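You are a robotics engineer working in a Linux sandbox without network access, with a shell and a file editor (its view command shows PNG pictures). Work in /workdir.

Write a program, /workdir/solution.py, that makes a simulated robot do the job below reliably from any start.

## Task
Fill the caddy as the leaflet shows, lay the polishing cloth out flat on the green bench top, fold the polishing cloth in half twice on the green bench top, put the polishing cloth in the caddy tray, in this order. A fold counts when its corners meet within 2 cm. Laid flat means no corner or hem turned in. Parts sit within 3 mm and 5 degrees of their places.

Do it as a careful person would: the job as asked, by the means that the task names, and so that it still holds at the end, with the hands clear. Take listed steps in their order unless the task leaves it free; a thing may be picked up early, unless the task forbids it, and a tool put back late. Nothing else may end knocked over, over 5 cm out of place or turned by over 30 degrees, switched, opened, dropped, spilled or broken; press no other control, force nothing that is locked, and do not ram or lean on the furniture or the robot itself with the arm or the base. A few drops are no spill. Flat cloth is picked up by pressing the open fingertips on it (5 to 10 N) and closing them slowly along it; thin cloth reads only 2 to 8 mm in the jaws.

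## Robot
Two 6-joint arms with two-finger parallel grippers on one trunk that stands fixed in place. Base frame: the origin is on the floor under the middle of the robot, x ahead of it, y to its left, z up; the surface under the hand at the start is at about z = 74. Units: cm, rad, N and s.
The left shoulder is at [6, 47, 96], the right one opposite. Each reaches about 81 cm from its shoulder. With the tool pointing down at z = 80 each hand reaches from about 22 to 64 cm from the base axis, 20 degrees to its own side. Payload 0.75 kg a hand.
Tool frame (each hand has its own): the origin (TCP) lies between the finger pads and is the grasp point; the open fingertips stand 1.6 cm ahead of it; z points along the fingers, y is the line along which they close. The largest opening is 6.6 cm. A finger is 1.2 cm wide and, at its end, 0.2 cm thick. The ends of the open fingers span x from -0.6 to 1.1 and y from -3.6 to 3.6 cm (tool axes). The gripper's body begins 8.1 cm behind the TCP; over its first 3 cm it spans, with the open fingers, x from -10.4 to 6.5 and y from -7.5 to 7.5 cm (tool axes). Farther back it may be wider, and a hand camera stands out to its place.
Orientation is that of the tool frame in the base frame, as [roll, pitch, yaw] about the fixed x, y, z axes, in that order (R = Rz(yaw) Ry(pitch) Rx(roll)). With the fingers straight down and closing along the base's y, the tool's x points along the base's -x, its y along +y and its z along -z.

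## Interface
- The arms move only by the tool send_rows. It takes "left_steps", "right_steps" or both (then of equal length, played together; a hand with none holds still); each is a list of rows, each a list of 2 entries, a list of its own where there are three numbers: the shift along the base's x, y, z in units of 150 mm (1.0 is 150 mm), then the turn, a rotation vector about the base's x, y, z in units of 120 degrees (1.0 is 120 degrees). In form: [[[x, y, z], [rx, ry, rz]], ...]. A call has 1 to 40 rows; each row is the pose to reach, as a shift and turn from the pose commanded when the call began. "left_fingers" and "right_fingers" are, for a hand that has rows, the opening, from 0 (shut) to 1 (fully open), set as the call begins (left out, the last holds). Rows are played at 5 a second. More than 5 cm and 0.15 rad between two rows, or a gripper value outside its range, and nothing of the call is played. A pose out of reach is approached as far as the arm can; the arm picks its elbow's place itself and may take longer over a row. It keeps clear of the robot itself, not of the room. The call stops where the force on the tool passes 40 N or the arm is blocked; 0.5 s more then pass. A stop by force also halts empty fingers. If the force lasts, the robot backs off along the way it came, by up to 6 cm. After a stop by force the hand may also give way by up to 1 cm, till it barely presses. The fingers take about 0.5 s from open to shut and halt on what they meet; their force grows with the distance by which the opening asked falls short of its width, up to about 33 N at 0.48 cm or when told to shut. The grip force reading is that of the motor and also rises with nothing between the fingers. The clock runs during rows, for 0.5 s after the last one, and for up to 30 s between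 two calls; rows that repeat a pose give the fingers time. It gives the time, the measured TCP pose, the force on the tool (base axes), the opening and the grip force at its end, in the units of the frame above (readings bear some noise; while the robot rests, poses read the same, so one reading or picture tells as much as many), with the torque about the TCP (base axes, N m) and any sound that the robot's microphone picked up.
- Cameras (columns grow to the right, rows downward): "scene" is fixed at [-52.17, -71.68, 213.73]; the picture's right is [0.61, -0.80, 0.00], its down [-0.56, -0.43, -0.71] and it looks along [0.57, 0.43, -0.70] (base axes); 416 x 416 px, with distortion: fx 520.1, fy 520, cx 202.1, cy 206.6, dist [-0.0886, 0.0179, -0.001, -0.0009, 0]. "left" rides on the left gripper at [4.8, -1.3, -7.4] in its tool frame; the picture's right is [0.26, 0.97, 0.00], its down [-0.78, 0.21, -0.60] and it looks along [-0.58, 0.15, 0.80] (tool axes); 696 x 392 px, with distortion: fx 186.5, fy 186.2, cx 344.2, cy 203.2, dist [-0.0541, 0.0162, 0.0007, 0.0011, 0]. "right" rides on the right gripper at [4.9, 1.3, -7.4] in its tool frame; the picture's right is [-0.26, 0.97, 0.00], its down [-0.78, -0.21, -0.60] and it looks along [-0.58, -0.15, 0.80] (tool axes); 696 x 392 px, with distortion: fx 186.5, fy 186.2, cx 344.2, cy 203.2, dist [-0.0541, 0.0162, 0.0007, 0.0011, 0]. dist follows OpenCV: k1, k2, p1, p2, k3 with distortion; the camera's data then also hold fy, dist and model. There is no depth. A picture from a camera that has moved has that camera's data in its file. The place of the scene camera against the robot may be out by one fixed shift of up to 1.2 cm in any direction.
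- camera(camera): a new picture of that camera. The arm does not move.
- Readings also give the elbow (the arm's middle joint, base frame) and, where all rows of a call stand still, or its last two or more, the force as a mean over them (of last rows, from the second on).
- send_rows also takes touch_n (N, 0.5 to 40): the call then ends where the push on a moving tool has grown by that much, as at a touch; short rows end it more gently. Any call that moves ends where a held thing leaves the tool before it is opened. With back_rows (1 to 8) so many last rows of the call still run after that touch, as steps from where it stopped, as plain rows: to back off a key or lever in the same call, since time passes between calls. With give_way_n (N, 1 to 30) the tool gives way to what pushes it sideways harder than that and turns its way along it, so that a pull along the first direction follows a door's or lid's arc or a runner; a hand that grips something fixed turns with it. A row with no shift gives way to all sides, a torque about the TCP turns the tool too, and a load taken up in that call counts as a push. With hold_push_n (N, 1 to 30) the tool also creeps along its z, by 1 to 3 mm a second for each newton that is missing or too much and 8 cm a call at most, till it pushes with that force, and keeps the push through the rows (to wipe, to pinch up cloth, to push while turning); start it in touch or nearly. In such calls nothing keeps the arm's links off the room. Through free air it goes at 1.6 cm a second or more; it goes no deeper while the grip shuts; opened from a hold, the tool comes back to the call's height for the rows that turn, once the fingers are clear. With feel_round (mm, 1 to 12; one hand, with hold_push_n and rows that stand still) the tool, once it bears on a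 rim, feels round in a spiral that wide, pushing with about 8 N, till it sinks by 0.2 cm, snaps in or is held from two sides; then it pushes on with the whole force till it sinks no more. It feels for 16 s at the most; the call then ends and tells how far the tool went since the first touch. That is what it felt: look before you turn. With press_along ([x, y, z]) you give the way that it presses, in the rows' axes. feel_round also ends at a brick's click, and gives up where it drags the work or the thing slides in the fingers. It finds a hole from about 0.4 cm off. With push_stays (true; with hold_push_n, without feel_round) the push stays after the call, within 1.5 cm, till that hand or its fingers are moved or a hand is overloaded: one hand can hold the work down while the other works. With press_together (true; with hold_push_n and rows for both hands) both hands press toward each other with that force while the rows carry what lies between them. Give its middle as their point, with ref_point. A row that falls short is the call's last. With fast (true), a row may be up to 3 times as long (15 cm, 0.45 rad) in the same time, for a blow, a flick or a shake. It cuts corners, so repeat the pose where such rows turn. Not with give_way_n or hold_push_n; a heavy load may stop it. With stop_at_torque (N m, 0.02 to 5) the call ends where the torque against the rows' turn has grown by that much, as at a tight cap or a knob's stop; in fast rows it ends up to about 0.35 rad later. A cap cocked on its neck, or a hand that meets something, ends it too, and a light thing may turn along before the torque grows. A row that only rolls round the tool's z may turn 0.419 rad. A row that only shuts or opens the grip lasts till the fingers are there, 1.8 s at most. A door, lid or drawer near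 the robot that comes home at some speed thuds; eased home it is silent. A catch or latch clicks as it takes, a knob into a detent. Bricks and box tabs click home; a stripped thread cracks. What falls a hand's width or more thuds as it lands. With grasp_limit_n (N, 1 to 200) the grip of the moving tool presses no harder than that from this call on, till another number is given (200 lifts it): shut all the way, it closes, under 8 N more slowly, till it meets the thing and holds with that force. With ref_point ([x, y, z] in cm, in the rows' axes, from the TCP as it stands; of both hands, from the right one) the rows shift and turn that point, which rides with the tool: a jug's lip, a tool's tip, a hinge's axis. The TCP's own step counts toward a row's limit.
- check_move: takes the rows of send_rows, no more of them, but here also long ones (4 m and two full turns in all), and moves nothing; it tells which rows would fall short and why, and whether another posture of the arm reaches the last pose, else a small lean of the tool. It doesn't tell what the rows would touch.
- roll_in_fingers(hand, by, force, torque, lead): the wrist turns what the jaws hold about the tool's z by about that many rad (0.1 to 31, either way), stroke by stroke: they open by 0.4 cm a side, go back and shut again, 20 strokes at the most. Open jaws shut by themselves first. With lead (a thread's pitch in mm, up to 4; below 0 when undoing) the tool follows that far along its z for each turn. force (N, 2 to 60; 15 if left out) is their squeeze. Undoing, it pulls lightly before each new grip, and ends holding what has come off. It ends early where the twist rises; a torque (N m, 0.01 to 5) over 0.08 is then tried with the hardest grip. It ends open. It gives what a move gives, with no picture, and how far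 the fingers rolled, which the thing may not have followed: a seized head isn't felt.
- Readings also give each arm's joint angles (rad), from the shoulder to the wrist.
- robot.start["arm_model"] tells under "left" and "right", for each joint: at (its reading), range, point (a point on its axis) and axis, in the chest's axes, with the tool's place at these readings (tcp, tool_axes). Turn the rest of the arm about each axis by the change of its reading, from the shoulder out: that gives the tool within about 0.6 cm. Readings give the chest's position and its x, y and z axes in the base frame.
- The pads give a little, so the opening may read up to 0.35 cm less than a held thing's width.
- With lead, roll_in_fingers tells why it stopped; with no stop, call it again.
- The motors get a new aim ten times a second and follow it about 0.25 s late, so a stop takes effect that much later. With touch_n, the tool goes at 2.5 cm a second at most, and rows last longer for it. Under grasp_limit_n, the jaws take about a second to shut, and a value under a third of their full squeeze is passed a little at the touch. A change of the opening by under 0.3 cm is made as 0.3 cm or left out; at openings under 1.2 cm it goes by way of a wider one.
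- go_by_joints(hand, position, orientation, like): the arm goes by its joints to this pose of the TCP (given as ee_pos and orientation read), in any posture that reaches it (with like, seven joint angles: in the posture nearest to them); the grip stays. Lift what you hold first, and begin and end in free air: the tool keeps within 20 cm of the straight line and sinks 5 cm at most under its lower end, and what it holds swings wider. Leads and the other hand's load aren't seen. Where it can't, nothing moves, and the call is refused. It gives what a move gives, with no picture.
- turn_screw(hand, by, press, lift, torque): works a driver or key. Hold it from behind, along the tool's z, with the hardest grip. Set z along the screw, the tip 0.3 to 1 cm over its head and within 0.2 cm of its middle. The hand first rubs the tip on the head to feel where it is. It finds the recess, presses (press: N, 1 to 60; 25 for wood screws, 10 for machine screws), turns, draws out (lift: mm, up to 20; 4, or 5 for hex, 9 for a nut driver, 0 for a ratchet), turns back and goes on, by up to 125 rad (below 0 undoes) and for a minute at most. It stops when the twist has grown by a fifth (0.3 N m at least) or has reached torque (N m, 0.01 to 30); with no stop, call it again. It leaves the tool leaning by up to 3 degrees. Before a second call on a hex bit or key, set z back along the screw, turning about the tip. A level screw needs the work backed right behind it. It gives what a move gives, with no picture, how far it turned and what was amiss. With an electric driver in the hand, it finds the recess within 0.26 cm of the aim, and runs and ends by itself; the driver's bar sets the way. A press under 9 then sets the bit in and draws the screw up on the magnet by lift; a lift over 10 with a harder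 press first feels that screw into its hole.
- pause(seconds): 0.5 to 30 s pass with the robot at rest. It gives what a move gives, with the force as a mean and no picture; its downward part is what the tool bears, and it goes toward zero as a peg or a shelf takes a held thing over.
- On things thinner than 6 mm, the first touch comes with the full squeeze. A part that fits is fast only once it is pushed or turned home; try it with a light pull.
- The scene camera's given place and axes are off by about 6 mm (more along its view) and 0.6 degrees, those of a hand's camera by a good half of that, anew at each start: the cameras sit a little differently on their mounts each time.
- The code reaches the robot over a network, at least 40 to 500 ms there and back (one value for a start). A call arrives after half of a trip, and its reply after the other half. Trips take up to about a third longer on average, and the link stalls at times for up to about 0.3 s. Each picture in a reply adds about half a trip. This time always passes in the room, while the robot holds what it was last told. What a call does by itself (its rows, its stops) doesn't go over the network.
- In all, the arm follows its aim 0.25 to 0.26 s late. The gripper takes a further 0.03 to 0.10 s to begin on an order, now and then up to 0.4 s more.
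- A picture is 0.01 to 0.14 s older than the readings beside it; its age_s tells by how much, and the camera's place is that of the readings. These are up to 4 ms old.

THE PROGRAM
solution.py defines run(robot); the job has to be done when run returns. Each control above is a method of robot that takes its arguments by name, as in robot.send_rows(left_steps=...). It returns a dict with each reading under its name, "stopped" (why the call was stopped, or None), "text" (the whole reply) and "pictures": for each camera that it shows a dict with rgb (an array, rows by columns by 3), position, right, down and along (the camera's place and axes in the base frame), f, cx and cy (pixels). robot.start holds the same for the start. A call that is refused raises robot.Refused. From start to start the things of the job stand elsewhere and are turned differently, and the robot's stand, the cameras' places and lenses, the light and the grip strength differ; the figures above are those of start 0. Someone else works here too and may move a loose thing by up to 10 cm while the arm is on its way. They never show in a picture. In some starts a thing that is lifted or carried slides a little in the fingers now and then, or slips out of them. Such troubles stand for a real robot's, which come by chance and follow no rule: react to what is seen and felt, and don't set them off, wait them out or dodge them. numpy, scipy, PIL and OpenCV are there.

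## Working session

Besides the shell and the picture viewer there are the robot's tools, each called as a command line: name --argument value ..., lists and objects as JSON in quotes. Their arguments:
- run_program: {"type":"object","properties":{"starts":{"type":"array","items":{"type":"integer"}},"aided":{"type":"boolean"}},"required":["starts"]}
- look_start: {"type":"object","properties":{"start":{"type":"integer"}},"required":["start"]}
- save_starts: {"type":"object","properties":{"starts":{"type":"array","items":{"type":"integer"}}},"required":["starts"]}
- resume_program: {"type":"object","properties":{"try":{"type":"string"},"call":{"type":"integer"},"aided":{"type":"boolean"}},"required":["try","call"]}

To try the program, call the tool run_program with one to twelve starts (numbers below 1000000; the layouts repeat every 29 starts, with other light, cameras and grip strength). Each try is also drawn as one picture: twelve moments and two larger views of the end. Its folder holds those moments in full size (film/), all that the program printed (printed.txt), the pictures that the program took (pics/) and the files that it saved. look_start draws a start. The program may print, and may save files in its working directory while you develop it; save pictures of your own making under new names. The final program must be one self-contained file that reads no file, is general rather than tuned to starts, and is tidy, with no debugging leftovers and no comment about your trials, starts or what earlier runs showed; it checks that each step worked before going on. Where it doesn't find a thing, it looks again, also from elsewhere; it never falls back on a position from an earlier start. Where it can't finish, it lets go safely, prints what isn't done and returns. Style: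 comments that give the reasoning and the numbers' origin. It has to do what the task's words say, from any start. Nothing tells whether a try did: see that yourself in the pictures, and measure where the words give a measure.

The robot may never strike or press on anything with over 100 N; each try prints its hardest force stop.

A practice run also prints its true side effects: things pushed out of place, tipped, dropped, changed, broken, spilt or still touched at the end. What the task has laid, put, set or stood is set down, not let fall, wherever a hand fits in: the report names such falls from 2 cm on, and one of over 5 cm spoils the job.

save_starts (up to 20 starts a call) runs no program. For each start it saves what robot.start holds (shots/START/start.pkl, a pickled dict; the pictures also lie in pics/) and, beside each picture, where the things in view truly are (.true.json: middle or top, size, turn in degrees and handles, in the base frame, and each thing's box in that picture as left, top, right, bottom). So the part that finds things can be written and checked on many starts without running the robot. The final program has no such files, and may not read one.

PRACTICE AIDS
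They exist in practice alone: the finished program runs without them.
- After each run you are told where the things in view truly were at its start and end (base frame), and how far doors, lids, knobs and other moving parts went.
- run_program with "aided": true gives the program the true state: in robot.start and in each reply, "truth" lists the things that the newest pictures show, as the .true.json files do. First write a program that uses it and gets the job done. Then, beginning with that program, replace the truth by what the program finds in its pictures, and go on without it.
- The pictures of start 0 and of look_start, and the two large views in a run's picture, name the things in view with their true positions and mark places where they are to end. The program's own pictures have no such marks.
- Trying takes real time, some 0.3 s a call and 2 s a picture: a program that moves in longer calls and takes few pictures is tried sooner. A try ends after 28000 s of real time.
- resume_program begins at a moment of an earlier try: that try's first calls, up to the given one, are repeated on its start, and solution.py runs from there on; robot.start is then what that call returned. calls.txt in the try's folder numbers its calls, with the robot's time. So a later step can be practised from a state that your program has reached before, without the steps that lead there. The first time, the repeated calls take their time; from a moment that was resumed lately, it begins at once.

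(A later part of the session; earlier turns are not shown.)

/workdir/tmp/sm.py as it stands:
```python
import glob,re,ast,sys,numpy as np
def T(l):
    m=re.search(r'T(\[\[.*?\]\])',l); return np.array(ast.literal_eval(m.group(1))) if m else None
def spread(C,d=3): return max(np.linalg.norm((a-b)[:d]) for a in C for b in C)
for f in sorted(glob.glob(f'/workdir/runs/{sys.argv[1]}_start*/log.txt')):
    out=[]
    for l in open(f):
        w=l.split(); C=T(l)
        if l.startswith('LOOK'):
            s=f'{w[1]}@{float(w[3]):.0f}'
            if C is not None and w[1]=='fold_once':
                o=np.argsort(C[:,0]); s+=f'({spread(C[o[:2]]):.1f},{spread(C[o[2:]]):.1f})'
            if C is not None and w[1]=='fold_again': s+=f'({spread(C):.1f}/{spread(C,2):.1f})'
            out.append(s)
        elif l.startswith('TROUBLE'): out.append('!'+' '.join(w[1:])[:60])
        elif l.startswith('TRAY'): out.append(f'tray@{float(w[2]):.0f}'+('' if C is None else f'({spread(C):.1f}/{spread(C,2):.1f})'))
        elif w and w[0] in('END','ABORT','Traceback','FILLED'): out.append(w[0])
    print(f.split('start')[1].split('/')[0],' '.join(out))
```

View /workdir/tmp/v.png

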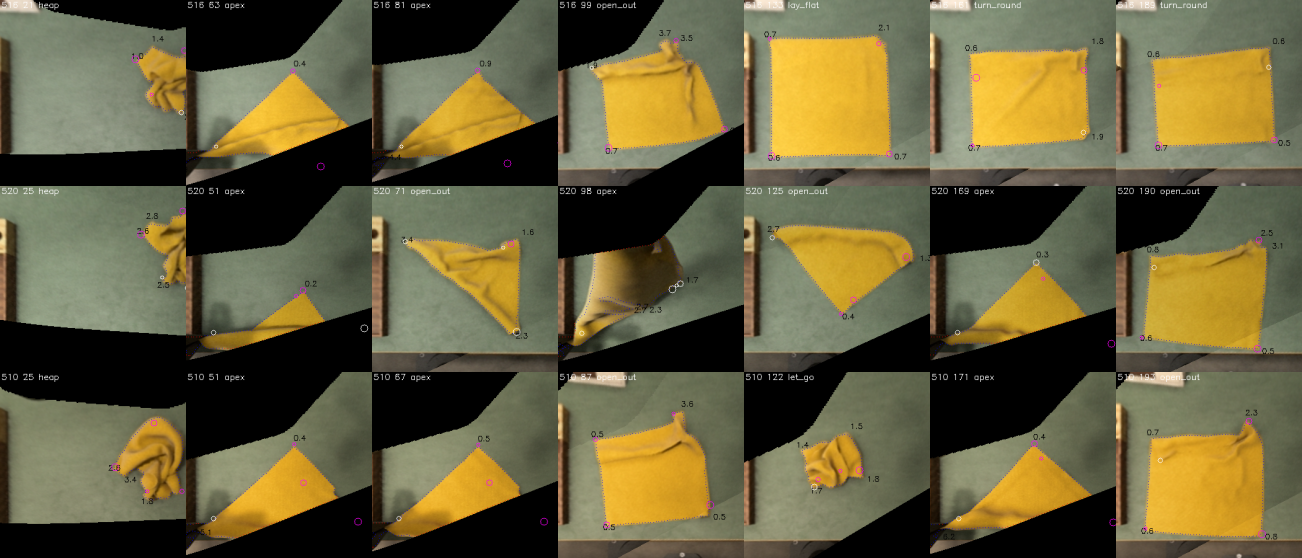

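```bash
cd /workdir; ls; wc -l solution.py src/*.py; cat tmp/e22.py
```

```text
__pycache__
b2.sh
build.sh
old
pics
runs
shots
solution.py
src
start0
tmp
  2987 solution.py
   379 src/a_geom.py
   163 src/b_view.py
   187 src/c_caddy.py
    24 src/cam.py
   339 src/d_bottle.py
    76 src/dbg.py
   146 src/e_scene.py
    37 src/expbase.py
   167 src/f_plan.py
   129 src/g_work.py
   212 src/h_fill.py
   150 src/i_cloth.py
   305 src/j_hands.py
   302 src/k_spread.py
    33 src/kin.py
   394 src/l_fold.py
  6030 total
def seat(w):
    for b in w.scene.bottles: b.base,b.axis,b.seated=w.scene.hole(b),UP,True
SIDES=[(5.0,.25,1.6,0.0),(4.0,.42,1.6,0.0),(5.0,.25,1.6,.45)]
def main(robot):
    w=quick(robot); seat(w); F=Folding(w); LIMIT[0]=500
    V.update(side=SIDES[START%3],lrise=[0,.3][START%2],taut=[0,.3][START//2%2]); say('V',V)
    look=F.look
    def limited(tag):
        O=look(tag)
        if tag=='fold_again' and not has_shape(O,SIDE/2,SIDE/2,0):
            if has_shape(O,SIDE/2,SIDE/2,2.5) and robot.t<620:
                for k,along in enumerate((0,-3.5)):
                    V['side']=SIDES[(START+k)%3]
                    try:
                        start,line=F.take_side(O,along); out=np.cross(UP,line)
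                        F.carry({F.left:[(start+out*d+h*UP,heading(line)) for d,h in((3,5),(5,2.6),(5.5,1.3))]},7,lean=.2)
                        F.release({F.left:out},1.8,LOW)
                    except Trouble as t: say('TROUBLE trial',t); F.let_go()
                    O=look('trial')
            raise Abort('bad fold')
        if robot.t>650 and tag not in('fold_again','drawn'): raise Abort('late')
        return O
    F.look=limited
    try: F.run(); say('END',robot.n,robot.t,true_cloth(F))
    except (Abort,Trouble) as t: say('ABORT',t)
```

run_program --starts '[540,541,542,543,544,545,546,547,548,549,550,551]' --aided true

```text
start 540: the program ran to its end; ended at 677 s after 310 calls; force stops 0; side effects: none; picture: runs/058_start540/film.png
truly, at the start (base frame, cm): lemon oil bottle middle [50.4, 42.7, 79.9], turned 168.0 degrees; paste wax jar middle [51.6, 35.4, 78.2], turned -148.0 degrees; nut lubricant stick middle [36.6, 48.6, 75.0], turned -3.0 degrees; lacquer gloss bottle middle [57.1, 50.9, 75.6], turned 176.0 degrees; string cleaner bottle middle [66.1, 36.6, 76.6], turned 118.0 degrees; polishing cloth middle [43.0, -33.9, 76.1], its own corners [[38.2, -29.5, 74.1], [34.2, -37.4, 74.4], [49.4, -34.6, 74.1], [48.4, -23.7, 74.1]], 21% lying open; green bench top top [64.8, -1.5, 74.0], turned 90.0 degrees; caddy tray top [40.3, 19.0, 74.6], turned -90.0 degrees; brown work board middle [45.9, 38.4, 74.6], turned -94.0 degrees; care caddy middle [44.3, 19.0, 75.6], turned -90.0 degrees; caddy leaflet middle [78.0, 25.5, 87.3], turned -92.0 degrees
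truly, at the end (base frame, cm): lemon oil bottle middle [50.4, 42.7, 79.9], turned 168.0 degrees; paste wax jar middle [51.6, 35.4, 78.2], turned -148.0 degrees; nut lubricant stick middle [36.6, 48.6, 75.0], turned -3.0 degrees; lacquer gloss bottle middle [57.1, 50.9, 75.6], turned 176.0 degrees; string cleaner bottle middle [66.1, 36.6, 76.6], turned 118.0 degrees; polishing cloth middle [40.4, -13.5, 74.6], its own corners [[46.2, -22.4, 74.1], [45.1, -21.4, 75.9], [45.1, -22.6, 74.1], [45.3, -22.1, 74.3]], 26% lying open; caddy tray top [40.3, 19.0, 74.6], turned -90.0 degrees; brown work board middle [45.9, 38.4, 74.6], turned -94.0 degrees

start 541: the program ran to its end; ended at 585 s after 270 calls; force stops 0; side effects: none; picture: runs/058_start541/film.png
truly, at the start (base frame, cm): lemon oil bottle middle [50.7, 41.4, 79.9], turned 30.0 degrees; paste wax jar middle [56.7, 49.5, 75.9], turned 177.0 degrees; nut lubricant stick middle [44.2, 40.3, 79.2], turned -166.0 degrees; lacquer gloss bottle middle [31.0, 37.5, 80.7], turned 129.0 degrees; string cleaner bottle middle [29.7, 42.9, 79.7], turned -171.0 degrees; polishing cloth middle [47.5, -31.8, 76.2], its own corners [[41.8, -24.8, 75.8], [38.2, -34.8, 74.1], [55.9, -32.7, 74.1], [53.8, -22.2, 74.1]], 23% lying open; green bench top top [64.8, -1.5, 74.0], turned 90.0 degrees; caddy tray top [40.3, 19.0, 74.6], turned -90.0 degrees; care caddy middle [44.3, 19.0, 75.6], turned -90.0 degrees
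truly, at the end (base frame, cm): lemon oil bottle middle [50.7, 41.4, 79.9], turned 30.0 degrees; paste wax jar middle [56.7, 49.5, 75.9], turned 177.0 degrees; nut lubricant stick middle [44.2, 40.3, 79.2], turned -166.0 degrees; lacquer gloss bottle middle [31.0, 37.5, 80.7], turned 129.0 degrees; string cleaner bottle middle [29.7, 42.9, 79.7], turned -171.0 degrees; polishing cloth middle [38.2, 19.3, 75.1], its own corners [[44.5, 11.0, 75.1], [45.4, 11.0, 75.1], [43.4, 11.9, 77.2], [44.3, 10.9, 74.7]], 26% lying open; green bench top top [64.8, -1.5, 74.0], turned 90.0 degrees; caddy tray top [40.3, 19.0, 74.6], turned -90.0 degrees; folded red t-shirt middle [46.2, -64.4, 76.9], turned -89.0 degrees; folded red t-shirt middle [47.9, -63.9, 74.9], turned -91.0 degrees; brown work board middle [45.3, 38.5, 74.6], turned -90.0 degrees

start 542: the program ran to its end; ended at 483 s after 199 calls; force stops 0; side effects: none; picture: runs/058_start542/film.png
truly, at the start (base frame, cm): lemon oil bottle middle [66.3, 36.1, 75.4], turned -90.0 degrees; paste wax jar middle [53.3, 29.0, 78.2], turned 95.0 degrees; nut lubricant stick middle [48.0, 39.4, 78.0], turned -63.0 degrees; lacquer gloss bottle middle [60.7, 30.0, 80.7], turned -113.0 degrees; string cleaner bottle middle [37.2, 29.8, 79.7], turned -90.0 degrees; polishing cloth middle [51.7, -36.5, 75.8], its own corners [[45.3, -33.0, 74.1], [44.3, -42.4, 74.7], [57.4, -34.5, 76.9], [52.7, -24.4, 74.1]], 24% lying open; green bench top top [64.8, -6.5, 74.0], turned 90.0 degrees; caddy tray top [40.3, 14.0, 74.6], turned -90.0 degrees; care caddy middle [44.3, 14.0, 75.6], turned -90.0 degrees
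truly, at the end (base frame, cm): lemon oil bottle middle [66.3, 36.1, 75.4], turned -90.0 degrees; paste wax jar middle [53.3, 29.0, 78.2], turned 95.0 degrees; nut lubricant stick middle [48.0, 39.4, 78.0], turned -63.0 degrees; lacquer gloss bottle middle [60.7, 30.0, 80.7], turned -113.0 degrees; string cleaner bottle middle [37.2, 29.8, 79.7], turned -90.0 degrees; polishing cloth middle [42.7, -13.0, 74.4], its own corners [[24.8, -15.3, 74.5], [55.0, -24.8, 74.1], [57.6, -22.1, 74.1], [26.7, -16.2, 74.1]], 51% lying open; green bench top top [64.8, -6.5, 74.0], turned 90.0 degrees; caddy tray top [40.3, 14.0, 74.6], turned -90.0 degrees; brown work board middle [45.2, 33.3, 74.6], turned -90.0 degrees

start 543: the program ran to its end; ended at 701 s after 325 calls; force stops 1, the hardest at 40 N; side effects: none; picture: runs/058_start543/film.png
truly, at the start (base frame, cm): lemon oil bottle middle [55.1, 31.9, 78.0], turned -173.0 degrees; paste wax jar middle [27.4, 35.6, 75.9], turned -86.0 degrees; nut lubricant stick middle [55.8, 37.8, 79.2], turned -79.0 degrees; lacquer gloss bottle middle [41.0, 50.8, 75.6], turned 4.0 degrees; string cleaner bottle middle [60.5, 28.7, 75.2], turned 179.0 degrees; polishing cloth middle [47.1, -34.0, 75.9], its own corners [[42.7, -25.7, 74.1], [36.4, -33.1, 75.1], [55.5, -38.6, 74.1], [54.9, -26.2, 74.1]], 25% lying open; green bench top top [64.8, -1.5, 74.0], turned 90.0 degrees; caddy tray top [40.3, 19.0, 74.6], turned -90.0 degrees; care caddy middle [44.3, 19.0, 75.6], turned -90.0 degrees; brown work board middle [47.9, 37.9, 74.6], turned -87.0 degrees; caddy leaflet middle [77.1, 21.7, 87.3], turned -86.0 degrees
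truly, at the end (base frame, cm): lemon oil bottle middle [55.1, 31.9, 78.0], turned -173.0 degrees; paste wax jar middle [27.4, 35.6, 75.9], turned -86.0 degrees; nut lubricant stick middle [55.8, 37.8, 79.2], turned -79.0 degrees; lacquer gloss bottle middle [41.0, 50.8, 75.6], turned 4.0 degrees; string cleaner bottle middle [60.5, 28.7, 75.2], turned 179.0 degrees; polishing cloth middle [40.8, -12.5, 74.6], its own corners [[43.9, -22.4, 74.6], [43.7, -20.9, 75.3], [45.1, -20.1, 74.1], [43.7, -23.0, 74.1]], 26% lying open; green bench top top [64.8, -1.5, 74.0], turned 90.0 degrees; caddy tray top [40.3, 19.0, 74.6], turned -90.0 degrees; brown work board middle [47.9, 37.9, 74.6], turned -87.0 degrees

start 544: the program ran to its end; ended at 551 s after 225 calls; force stops 0; side effects: none; picture: runs/058_start544/film.png
truly, at the start (base frame, cm): lemon oil bottle middle [60.3, 35.5, 79.9], turned 16.0 degrees; paste wax jar middle [47.5, 47.4, 75.9], turned -178.0 degrees; nut lubricant stick middle [55.7, 41.8, 79.2], turned -170.0 degrees; lacquer gloss bottle middle [40.3, 44.4, 79.5], turned -89.0 degrees; string cleaner bottle middle [37.6, 33.9, 79.7], turned -75.0 degrees; polishing cloth middle [53.5, -37.5, 75.8], its own corners [[43.1, -31.9, 74.2], [43.7, -41.4, 74.3], [61.6, -39.1, 74.3], [58.1, -27.5, 74.1]], 25% lying open; green bench top top [64.8, -1.5, 74.0], turned 90.0 degrees; caddy tray top [40.3, 19.0, 74.6], turned -90.0 degrees; care caddy middle [44.3, 19.0, 75.6], turned -90.0 degrees; brown work board middle [44.9, 37.7, 74.6], turned -88.0 degrees
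truly, at the end (base frame, cm): lemon oil bottle middle [60.3, 35.5, 79.9], turned 16.0 degrees; paste wax jar middle [47.5, 47.4, 75.9], turned -178.0 degrees; nut lubricant stick middle [55.7, 41.8, 79.2], turned -170.0 degrees; lacquer gloss bottle middle [40.3, 44.4, 79.5], turned -89.0 degrees; string cleaner bottle middle [37.6, 33.9, 79.7], turned -75.0 degrees; polishing cloth middle [45.1, -13.4, 74.7], its own corners [[31.1, 1.1, 74.6], [52.2, 2.2, 74.3], [59.2, -19.0, 74.1], [32.9, -30.3, 74.1]], 69% lying open; green bench top top [64.8, -1.5, 74.0], turned 90.0 degrees; caddy tray top [40.3, 19.0, 74.6], turned -90.0 degrees; brown work board middle [44.9, 37.7, 74.6], turned -88.0 degrees

start 545: the program ran to its end; ended at 521 s after 216 calls; force stops 0; side effects: none; picture: runs/058_start545/film.png
truly, at the start (base frame, cm): lemon oil bottle middle [41.3, 39.2, 79.9], turned 93.0 degrees; paste wax jar middle [26.1, 48.2, 75.9], turned 35.0 degrees; nut lubricant stick middle [36.6, 42.0, 79.2], turned -139.0 degrees; lacquer gloss bottle middle [51.1, 43.4, 80.7], turned -18.0 degrees; string cleaner bottle middle [32.9, 32.3, 77.7], turned 171.0 degrees; polishing cloth middle [48.3, -35.7, 76.0], its own corners [[44.1, -29.9, 74.1], [39.3, -38.0, 74.9], [55.8, -38.9, 74.1], [53.7, -25.7, 74.1]], 22% lying open; green bench top top [64.8, -1.5, 74.0], turned 90.0 degrees; caddy tray top [40.3, 19.0, 74.6], turned -90.0 degrees; care caddy middle [44.3, 19.0, 75.6], turned -90.0 degrees; brown work board middle [45.3, 38.5, 74.6], turned -90.0 degrees
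truly, at the end (base frame, cm): lemon oil bottle middle [41.3, 39.2, 79.9], turned 93.0 degrees; paste wax jar middle [26.1, 48.2, 75.9], turned 35.0 degrees; nut lubricant stick middle [36.6, 42.0, 79.2], turned -139.0 degrees; lacquer gloss bottle middle [51.1, 43.4, 80.7], turned -18.0 degrees; string cleaner bottle middle [32.9, 32.3, 77.7], turned 171.0 degrees; polishing cloth middle [45.6, -13.1, 74.6], its own corners [[34.1, 4.4, 74.1], [49.0, -1.6, 74.2], [51.2, -30.2, 74.1], [31.5, -26.8, 74.1]], 70% lying open; green bench top top [64.8, -1.5, 74.0], turned 90.0 degrees; caddy tray top [40.3, 19.0, 74.6], turned -90.0 degrees; brown work board middle [45.3, 38.5, 74.6], turned -90.0 degrees

start 546: the program ran to its end; ended at 514 s after 228 calls; force stops 0; side effects: none; picture: runs/058_start546/film.png
truly, at the start (base frame, cm): lemon oil bottle middle [50.6, 33.5, 77.4], turned 7.0 degrees; paste wax jar middle [35.8, 33.9, 78.2], turned 89.0 degrees; nut lubricant stick middle [57.2, 34.8, 79.2], turned -25.0 degrees; lacquer gloss bottle middle [38.0, 45.3, 79.5], turned 73.0 degrees; string cleaner bottle middle [51.4, 42.8, 79.7], turned -150.0 degrees; polishing cloth middle [51.1, -32.6, 75.9], its own corners [[47.8, -25.2, 74.1], [41.0, -32.0, 75.6], [59.1, -37.8, 74.1], [60.1, -25.7, 74.1]], 25% lying open; green bench top top [64.8, -1.5, 74.0], turned 90.0 degrees; caddy tray top [40.3, 19.0, 74.6], turned -90.0 degrees; care caddy middle [44.3, 19.0, 75.6], turned -90.0 degrees; brown work board middle [45.3, 38.5, 74.6], turned -90.0 degrees
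truly, at the end (base frame, cm): lemon oil bottle middle [50.6, 33.5, 77.4], turned 7.0 degrees; paste wax jar middle [35.8, 33.9, 78.2], turned 89.0 degrees; nut lubricant stick middle [57.2, 34.8, 79.2], turned -25.0 degrees; lacquer gloss bottle middle [38.0, 45.3, 79.5], turned 73.0 degrees; string cleaner bottle middle [51.4, 42.8, 79.7], turned -150.0 degrees; polishing cloth middle [39.0, 20.5, 75.1], its own corners [[44.6, 12.4, 74.7], [45.6, 12.7, 75.2], [47.7, 12.8, 74.7], [44.0, 12.4, 74.9]], 28% lying open; green bench top top [64.8, -1.5, 74.0], turned 90.0 degrees; caddy tray top [40.3, 19.0, 74.6], turned -90.0 degrees; folded red t-shirt middle [46.2, -64.4, 76.9], turned -89.0 degrees; folded red t-shirt middle [47.9, -63.9, 74.9], turned -91.0 degrees; brown work board middle [45.3, 38.5, 74.6], turned -90.0 degrees

start 547: the program ran to its end; ended at 510 s after 219 calls; force stops 0; side effects: none; picture: runs/058_start547/film.png
truly, at the start (base frame, cm): lemon oil bottle middle [29.9, 42.6, 79.9], turned -148.0 degrees; paste wax jar middle [52.3, 31.9, 77.7], turned 103.0 degrees; nut lubricant stick middle [58.5, 47.8, 75.0], turned 0.0 degrees; lacquer gloss bottle middle [37.6, 51.6, 75.6], turned 179.0 degrees; string cleaner bottle middle [37.1, 34.7, 79.7], turned -45.0 degrees; polishing cloth middle [47.3, -30.8, 76.1], its own corners [[41.6, -25.3, 74.1], [38.5, -34.7, 75.1], [55.1, -31.9, 74.1], [51.9, -19.8, 74.1]], 23% lying open; green bench top top [64.8, -1.5, 74.0], turned 90.0 degrees; caddy tray top [40.3, 19.0, 74.6], turned -90.0 degrees; brown work board middle [45.3, 38.5, 74.6], turned -90.0 degrees; care caddy middle [44.3, 19.0, 75.6], turned -90.0 degrees; caddy leaflet middle [79.2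, 20.1, 87.3], turned -84.0 degrees
truly, at the end (base frame, cm): lemon oil bottle middle [29.9, 42.6, 79.9], turned -148.0 degrees; paste wax jar middle [52.3, 31.9, 77.7], turned 103.0 degrees; nut lubricant stick middle [58.5, 47.8, 75.0], turned 0.0 degrees; lacquer gloss bottle middle [37.6, 51.6, 75.6], turned 179.0 degrees; string cleaner bottle middle [37.1, 34.7, 79.7], turned -45.0 degrees; polishing cloth middle [38.9, 20.5, 75.1], its own corners [[46.3, 12.6, 74.9], [43.9, 13.2, 77.0], [46.2, 12.6, 74.7], [45.5, 12.3, 74.8]], 26% lying open; green bench top top [64.8, -1.5, 74.0], turned 90.0 degrees; caddy tray top [40.3, 19.0, 74.6], turned -90.0 degrees; folded red t-shirt middle [46.2, -64.4, 76.9], turned -89.0 degrees; folded red t-shirt middle [47.9, -63.9, 74.9], turned -91.0 degrees; brown work board middle [45.3, 38.5, 74.6], turned -90.0 degrees; care caddy middle [44.3, 19.0, 75.6], turned -90.0 degrees

start 548: the program ran to its end; ended at 374 s after 141 calls; force stops 0; side effects: none; picture: runs/058_start548/film.png
truly, at the start (base frame, cm): lemon oil bottle middle [46.6, 39.3, 79.9], turned -177.0 degrees; paste wax jar middle [32.0, 42.2, 78.2], turned -111.0 degrees; nut lubricant stick middle [66.6, 39.2, 75.0], turned -90.0 degrees; lacquer gloss bottle middle [57.1, 40.5, 80.7], turned -137.0 degrees; string cleaner bottle middle [46.3, 48.9, 75.2], turned 3.0 degrees; polishing cloth middle [43.9, -33.4, 76.2], its own corners [[40.2, -27.3, 74.1], [33.9, -33.5, 75.1], [51.1, -36.1, 74.1], [48.3, -25.1, 74.1]], 21% lying open; green bench top top [64.8, -1.5, 74.0], turned 90.0 degrees; caddy tray top [40.3, 19.0, 74.6], turned -90.0 degrees; care caddy middle [44.3, 19.0, 75.6], turned -90.0 degrees
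truly, at the end (base frame, cm): lemon oil bottle middle [46.6, 39.3, 79.9], turned -177.0 degrees; paste wax jar middle [32.0, 42.2, 78.2], turned -111.0 degrees; nut lubricant stick middle [66.6, 39.2, 75.0], turned -90.0 degrees; lacquer gloss bottle middle [57.1, 40.5, 80.7], turned -137.0 degrees; string cleaner bottle middle [46.3, 48.9, 75.2], turned 3.0 degrees; polishing cloth middle [45.2, -14.6, 74.6], its own corners [[52.2, -1.0, 74.1], [29.7, -4.3, 76.6], [33.4, -30.9, 74.1], [48.9, -27.3, 74.3]], 63% lying open; green bench top top [64.8, -1.5, 74.0], turned 90.0 degrees; caddy tray top [40.3, 19.0, 74.6], turned -90.0 degrees; brown work board middle [45.3, 38.5, 74.6], turned -90.0 degrees

start 549: the program ran to its end; ended at 679 s after 310 calls; force stops 0; side effects: none; picture: runs/058_start549/film.png
truly, at the start (base frame, cm): lemon oil bottle middle [55.1, 36.2, 79.9], turned -86.0 degrees; paste wax jar middle [45.2, 44.5, 75.9], turned -2.0 degrees; nut lubricant stick middle [64.9, 32.3, 77.4], turned 40.0 degrees; lacquer gloss bottle middle [38.6, 46.1, 75.6], turned 179.0 degrees; string cleaner bottle middle [55.4, 28.7, 79.7], turned 165.0 degrees; polishing cloth middle [52.5, -41.5, 76.0], its own corners [[45.1, -36.5, 74.8], [42.2, -43.5, 75.4], [62.9, -42.0, 74.1], [56.6, -31.0, 74.1]], 23% lying open; green bench top top [64.8, -6.5, 74.0], turned 90.0 degrees; caddy tray top [40.3, 14.0, 74.6], turned -90.0 degrees; care caddy middle [44.3, 14.0, 75.6], turned -90.0 degrees; brown work board middle [45.3, 33.5, 74.6], turned -90.0 degrees
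truly, at the end (base frame, cm): lemon oil bottle middle [55.1, 36.2, 79.9], turned -86.0 degrees; paste wax jar middle [45.2, 44.5, 75.9], turned -2.0 degrees; nut lubricant stick middle [64.9, 32.3, 77.4], turned 40.0 degrees; lacquer gloss bottle middle [38.6, 46.1, 75.6], turned 179.0 degrees; string cleaner bottle middle [55.4, 28.7, 79.7], turned 165.0 degrees; polishing cloth middle [42.6, -10.8, 74.6], its own corners [[49.5, -16.9, 74.2], [48.0, -15.5, 75.4], [45.8, -22.4, 74.1], [45.5, -22.8, 74.2]], 29% lying open; green bench top top [64.8, -6.5, 74.0], turned 90.0 degrees; caddy tray top [40.3, 14.0, 74.6], turned -90.0 degrees; brown work board middle [45.3, 33.5, 74.6], turned -90.0 degrees

start 550: the program ran to its end; ended at 557 s after 230 calls; force stops 0; side effects: none; picture: runs/058_start550/film.png
truly, at the start (base frame, cm): lemon oil bottle middle [61.1, 41.0, 79.9], turned -24.0 degrees; paste wax jar middle [31.7, 40.9, 78.2], turned 73.0 degrees; nut lubricant stick middle [56.0, 34.0, 79.2], turned 22.0 degrees; lacquer gloss bottle middle [39.4, 41.4, 80.7], turned 76.0 degrees; string cleaner bottle middle [48.0, 48.4, 75.2], turned -179.0 degrees; polishing cloth middle [53.0, -34.0, 75.7], its own corners [[45.8, -31.4, 74.1], [44.7, -39.9, 74.6], [62.9, -34.3, 74.1], [53.3, -21.1, 74.1]], 28% lying open; green bench top top [64.8, -1.5, 74.0], turned 90.0 degrees; caddy tray top [40.3, 19.0, 74.6], turned -90.0 degrees; brown work board middle [45.2, 38.3, 74.6], turned -91.0 degrees; care caddy middle [44.3, 19.0, 75.6], turned -90.0 degrees; caddy leaflet middle [77.1, 6.3, 87.3], turned -101.0 degrees
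truly, at the end (base frame, cm): lemon oil bottle middle [61.1, 41.0, 79.9], turned -24.0 degrees; paste wax jar middle [31.7, 40.9, 78.2], turned 73.0 degrees; nut lubricant stick middle [56.0, 34.0, 79.2], turned 22.0 degrees; lacquer gloss bottle middle [39.4, 41.4, 80.7], turned 76.0 degrees; string cleaner bottle middle [48.0, 48.4, 75.2], turned -179.0 degrees; polishing cloth middle [38.7, 20.4, 75.0], its own corners [[45.2, 12.6, 75.4], [45.8, 12.4, 75.4], [45.8, 12.4, 74.8], [45.5, 12.4, 74.7]], 26% lying open; green bench top top [64.8, -1.5, 74.0], turned 90.0 degrees; caddy tray top [40.3, 19.0, 74.6], turned -90.0 degrees; folded red t-shirt middle [46.2, -64.4, 76.9], turned -89.0 degrees; folded red t-shirt middle [47.9, -63.9, 74.9], turned -91.0 degrees; brown work board middle [45.2, 38.3, 74.6], turned -91.0 degrees

start 551: the program ran to its end; ended at 580 s after 246 calls; force stops 0; side effects: none; picture: runs/058_start551/film.png
truly, at the start (base frame, cm): lemon oil bottle middle [49.4, 45.1, 78.7], turned -179.0 degrees; paste wax jar middle [52.0, 36.8, 78.2], turned -92.0 degrees; nut lubricant stick middle [57.6, 35.3, 79.2], turned -158.0 degrees; lacquer gloss bottle middle [59.7, 42.1, 80.7], turned -89.0 degrees; string cleaner bottle middle [32.9, 48.2, 75.2], turned 2.0 degrees; polishing cloth middle [46.2, -36.1, 75.9], its own corners [[39.7, -31.5, 74.1], [37.3, -40.2, 75.9], [53.5, -36.1, 74.1], [47.8, -24.8, 74.1]], 24% lying open; green bench top top [64.8, -1.5, 74.0], turned 90.0 degrees; caddy tray top [40.3, 19.0, 74.6], turned -90.0 degrees; care caddy middle [44.3, 19.0, 75.6], turned -90.0 degrees; brown work board middle [45.3, 38.5, 74.6], turned -90.0 degrees
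truly, at the end (base frame, cm): lemon oil bottle middle [49.4, 45.1, 78.7], turned -179.0 degrees; lacquer gloss bottle middle [59.7, 42.1, 80.7], turned -89.0 degrees; string cleaner bottle middle [32.9, 48.2, 75.2], turned 2.0 degrees; polishing cloth middle [41.3, -12.1, 74.3], its own corners [[23.7, -11.1, 74.1], [52.7, -24.2, 74.4], [53.9, -25.0, 74.1], [24.5, -14.5, 74.1]], 52% lying open; green bench top top [64.8, -1.5, 74.0], turned 90.0 degrees; caddy tray top [40.3, 19.0, 74.6], turned -90.0 degrees; brown work board middle [45.3, 38.5, 74.6], turned -90.0 degrees
```

```bash
cd /workdir/tmp; python3 sm.py 058
```

```text
540 heap@56 open_out@225 open_out@398 lay_flat@469 fold_once@523(1.1,0.4) fold_again@608(2.5/1.5) !put_in_tray the cloth's lower half stayed on the bench tray@670(2.3/1.5) trouble@677 ABORT
541 heap@55 open_out@208 lay_flat@278 turn_round@340 lay_flat@408 fold_once@466(0.7,0.7) fold_again@544(5.4/4.4) tray@582(3.0/2.2) END
542 heap@58 open_out@227 lay_flat@296 turn_round@356 lay_flat@433 fold_once@483(2.1,3.7) ABORT
543 heap@56 open_out@238 lay_flat@309 turn_round@367 lay_flat@438 fold_once@491(0.4,3.1) fold_again@572(3.4/3.0) !put_in_tray the cloth's lower half stayed on the bench tray@629(3.3/3.3) trouble@636 !put_in_tray the cloth's lower half stayed on the bench tray@694(3.2/3.2) trouble@701 ABORT
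544 heap@57 open_out@240 turn_round@303 turn_round@368 open_out@551 ABORT
545 heap@56 open_out@256 open_out@376 lay_flat@456 turn_round@520 ABORT
546 heap@59 open_out@230 lay_flat@310 fold_once@366(0.4,1.3) fold_again@464(3.6/3.6) tray@510(3.7/3.7) END
547 heap@60 open_out@230 lay_flat@307 fold_once@365(0.4,0.7) fold_again@460(3.1/2.5) tray@506(3.3/2.5) END
548 heap@61 open_out@230 turn_round@307 turn_round@373 ABORT
549 heap@58 open_out@176 turn_round@244 lay_flat@318 turn_round@387 lay_flat@460 fold_once@515(0.4,0.7) fold_again@607(3.3/3.0) trial@646 !trial the left hand can't reach the folded cloth trial@679 ABORT
550 heap@64 open_out@266 lay_flat@351 fold_once@412(0.8,0.7) fold_again@507(1.4/1.3) tray@552(0.9/0.6) END
551 heap@55 open_out@211 open_out@330 turn_round@394 turn_round@455 lay_flat@529 fold_once@580(3.5,1.5) ABORT
```

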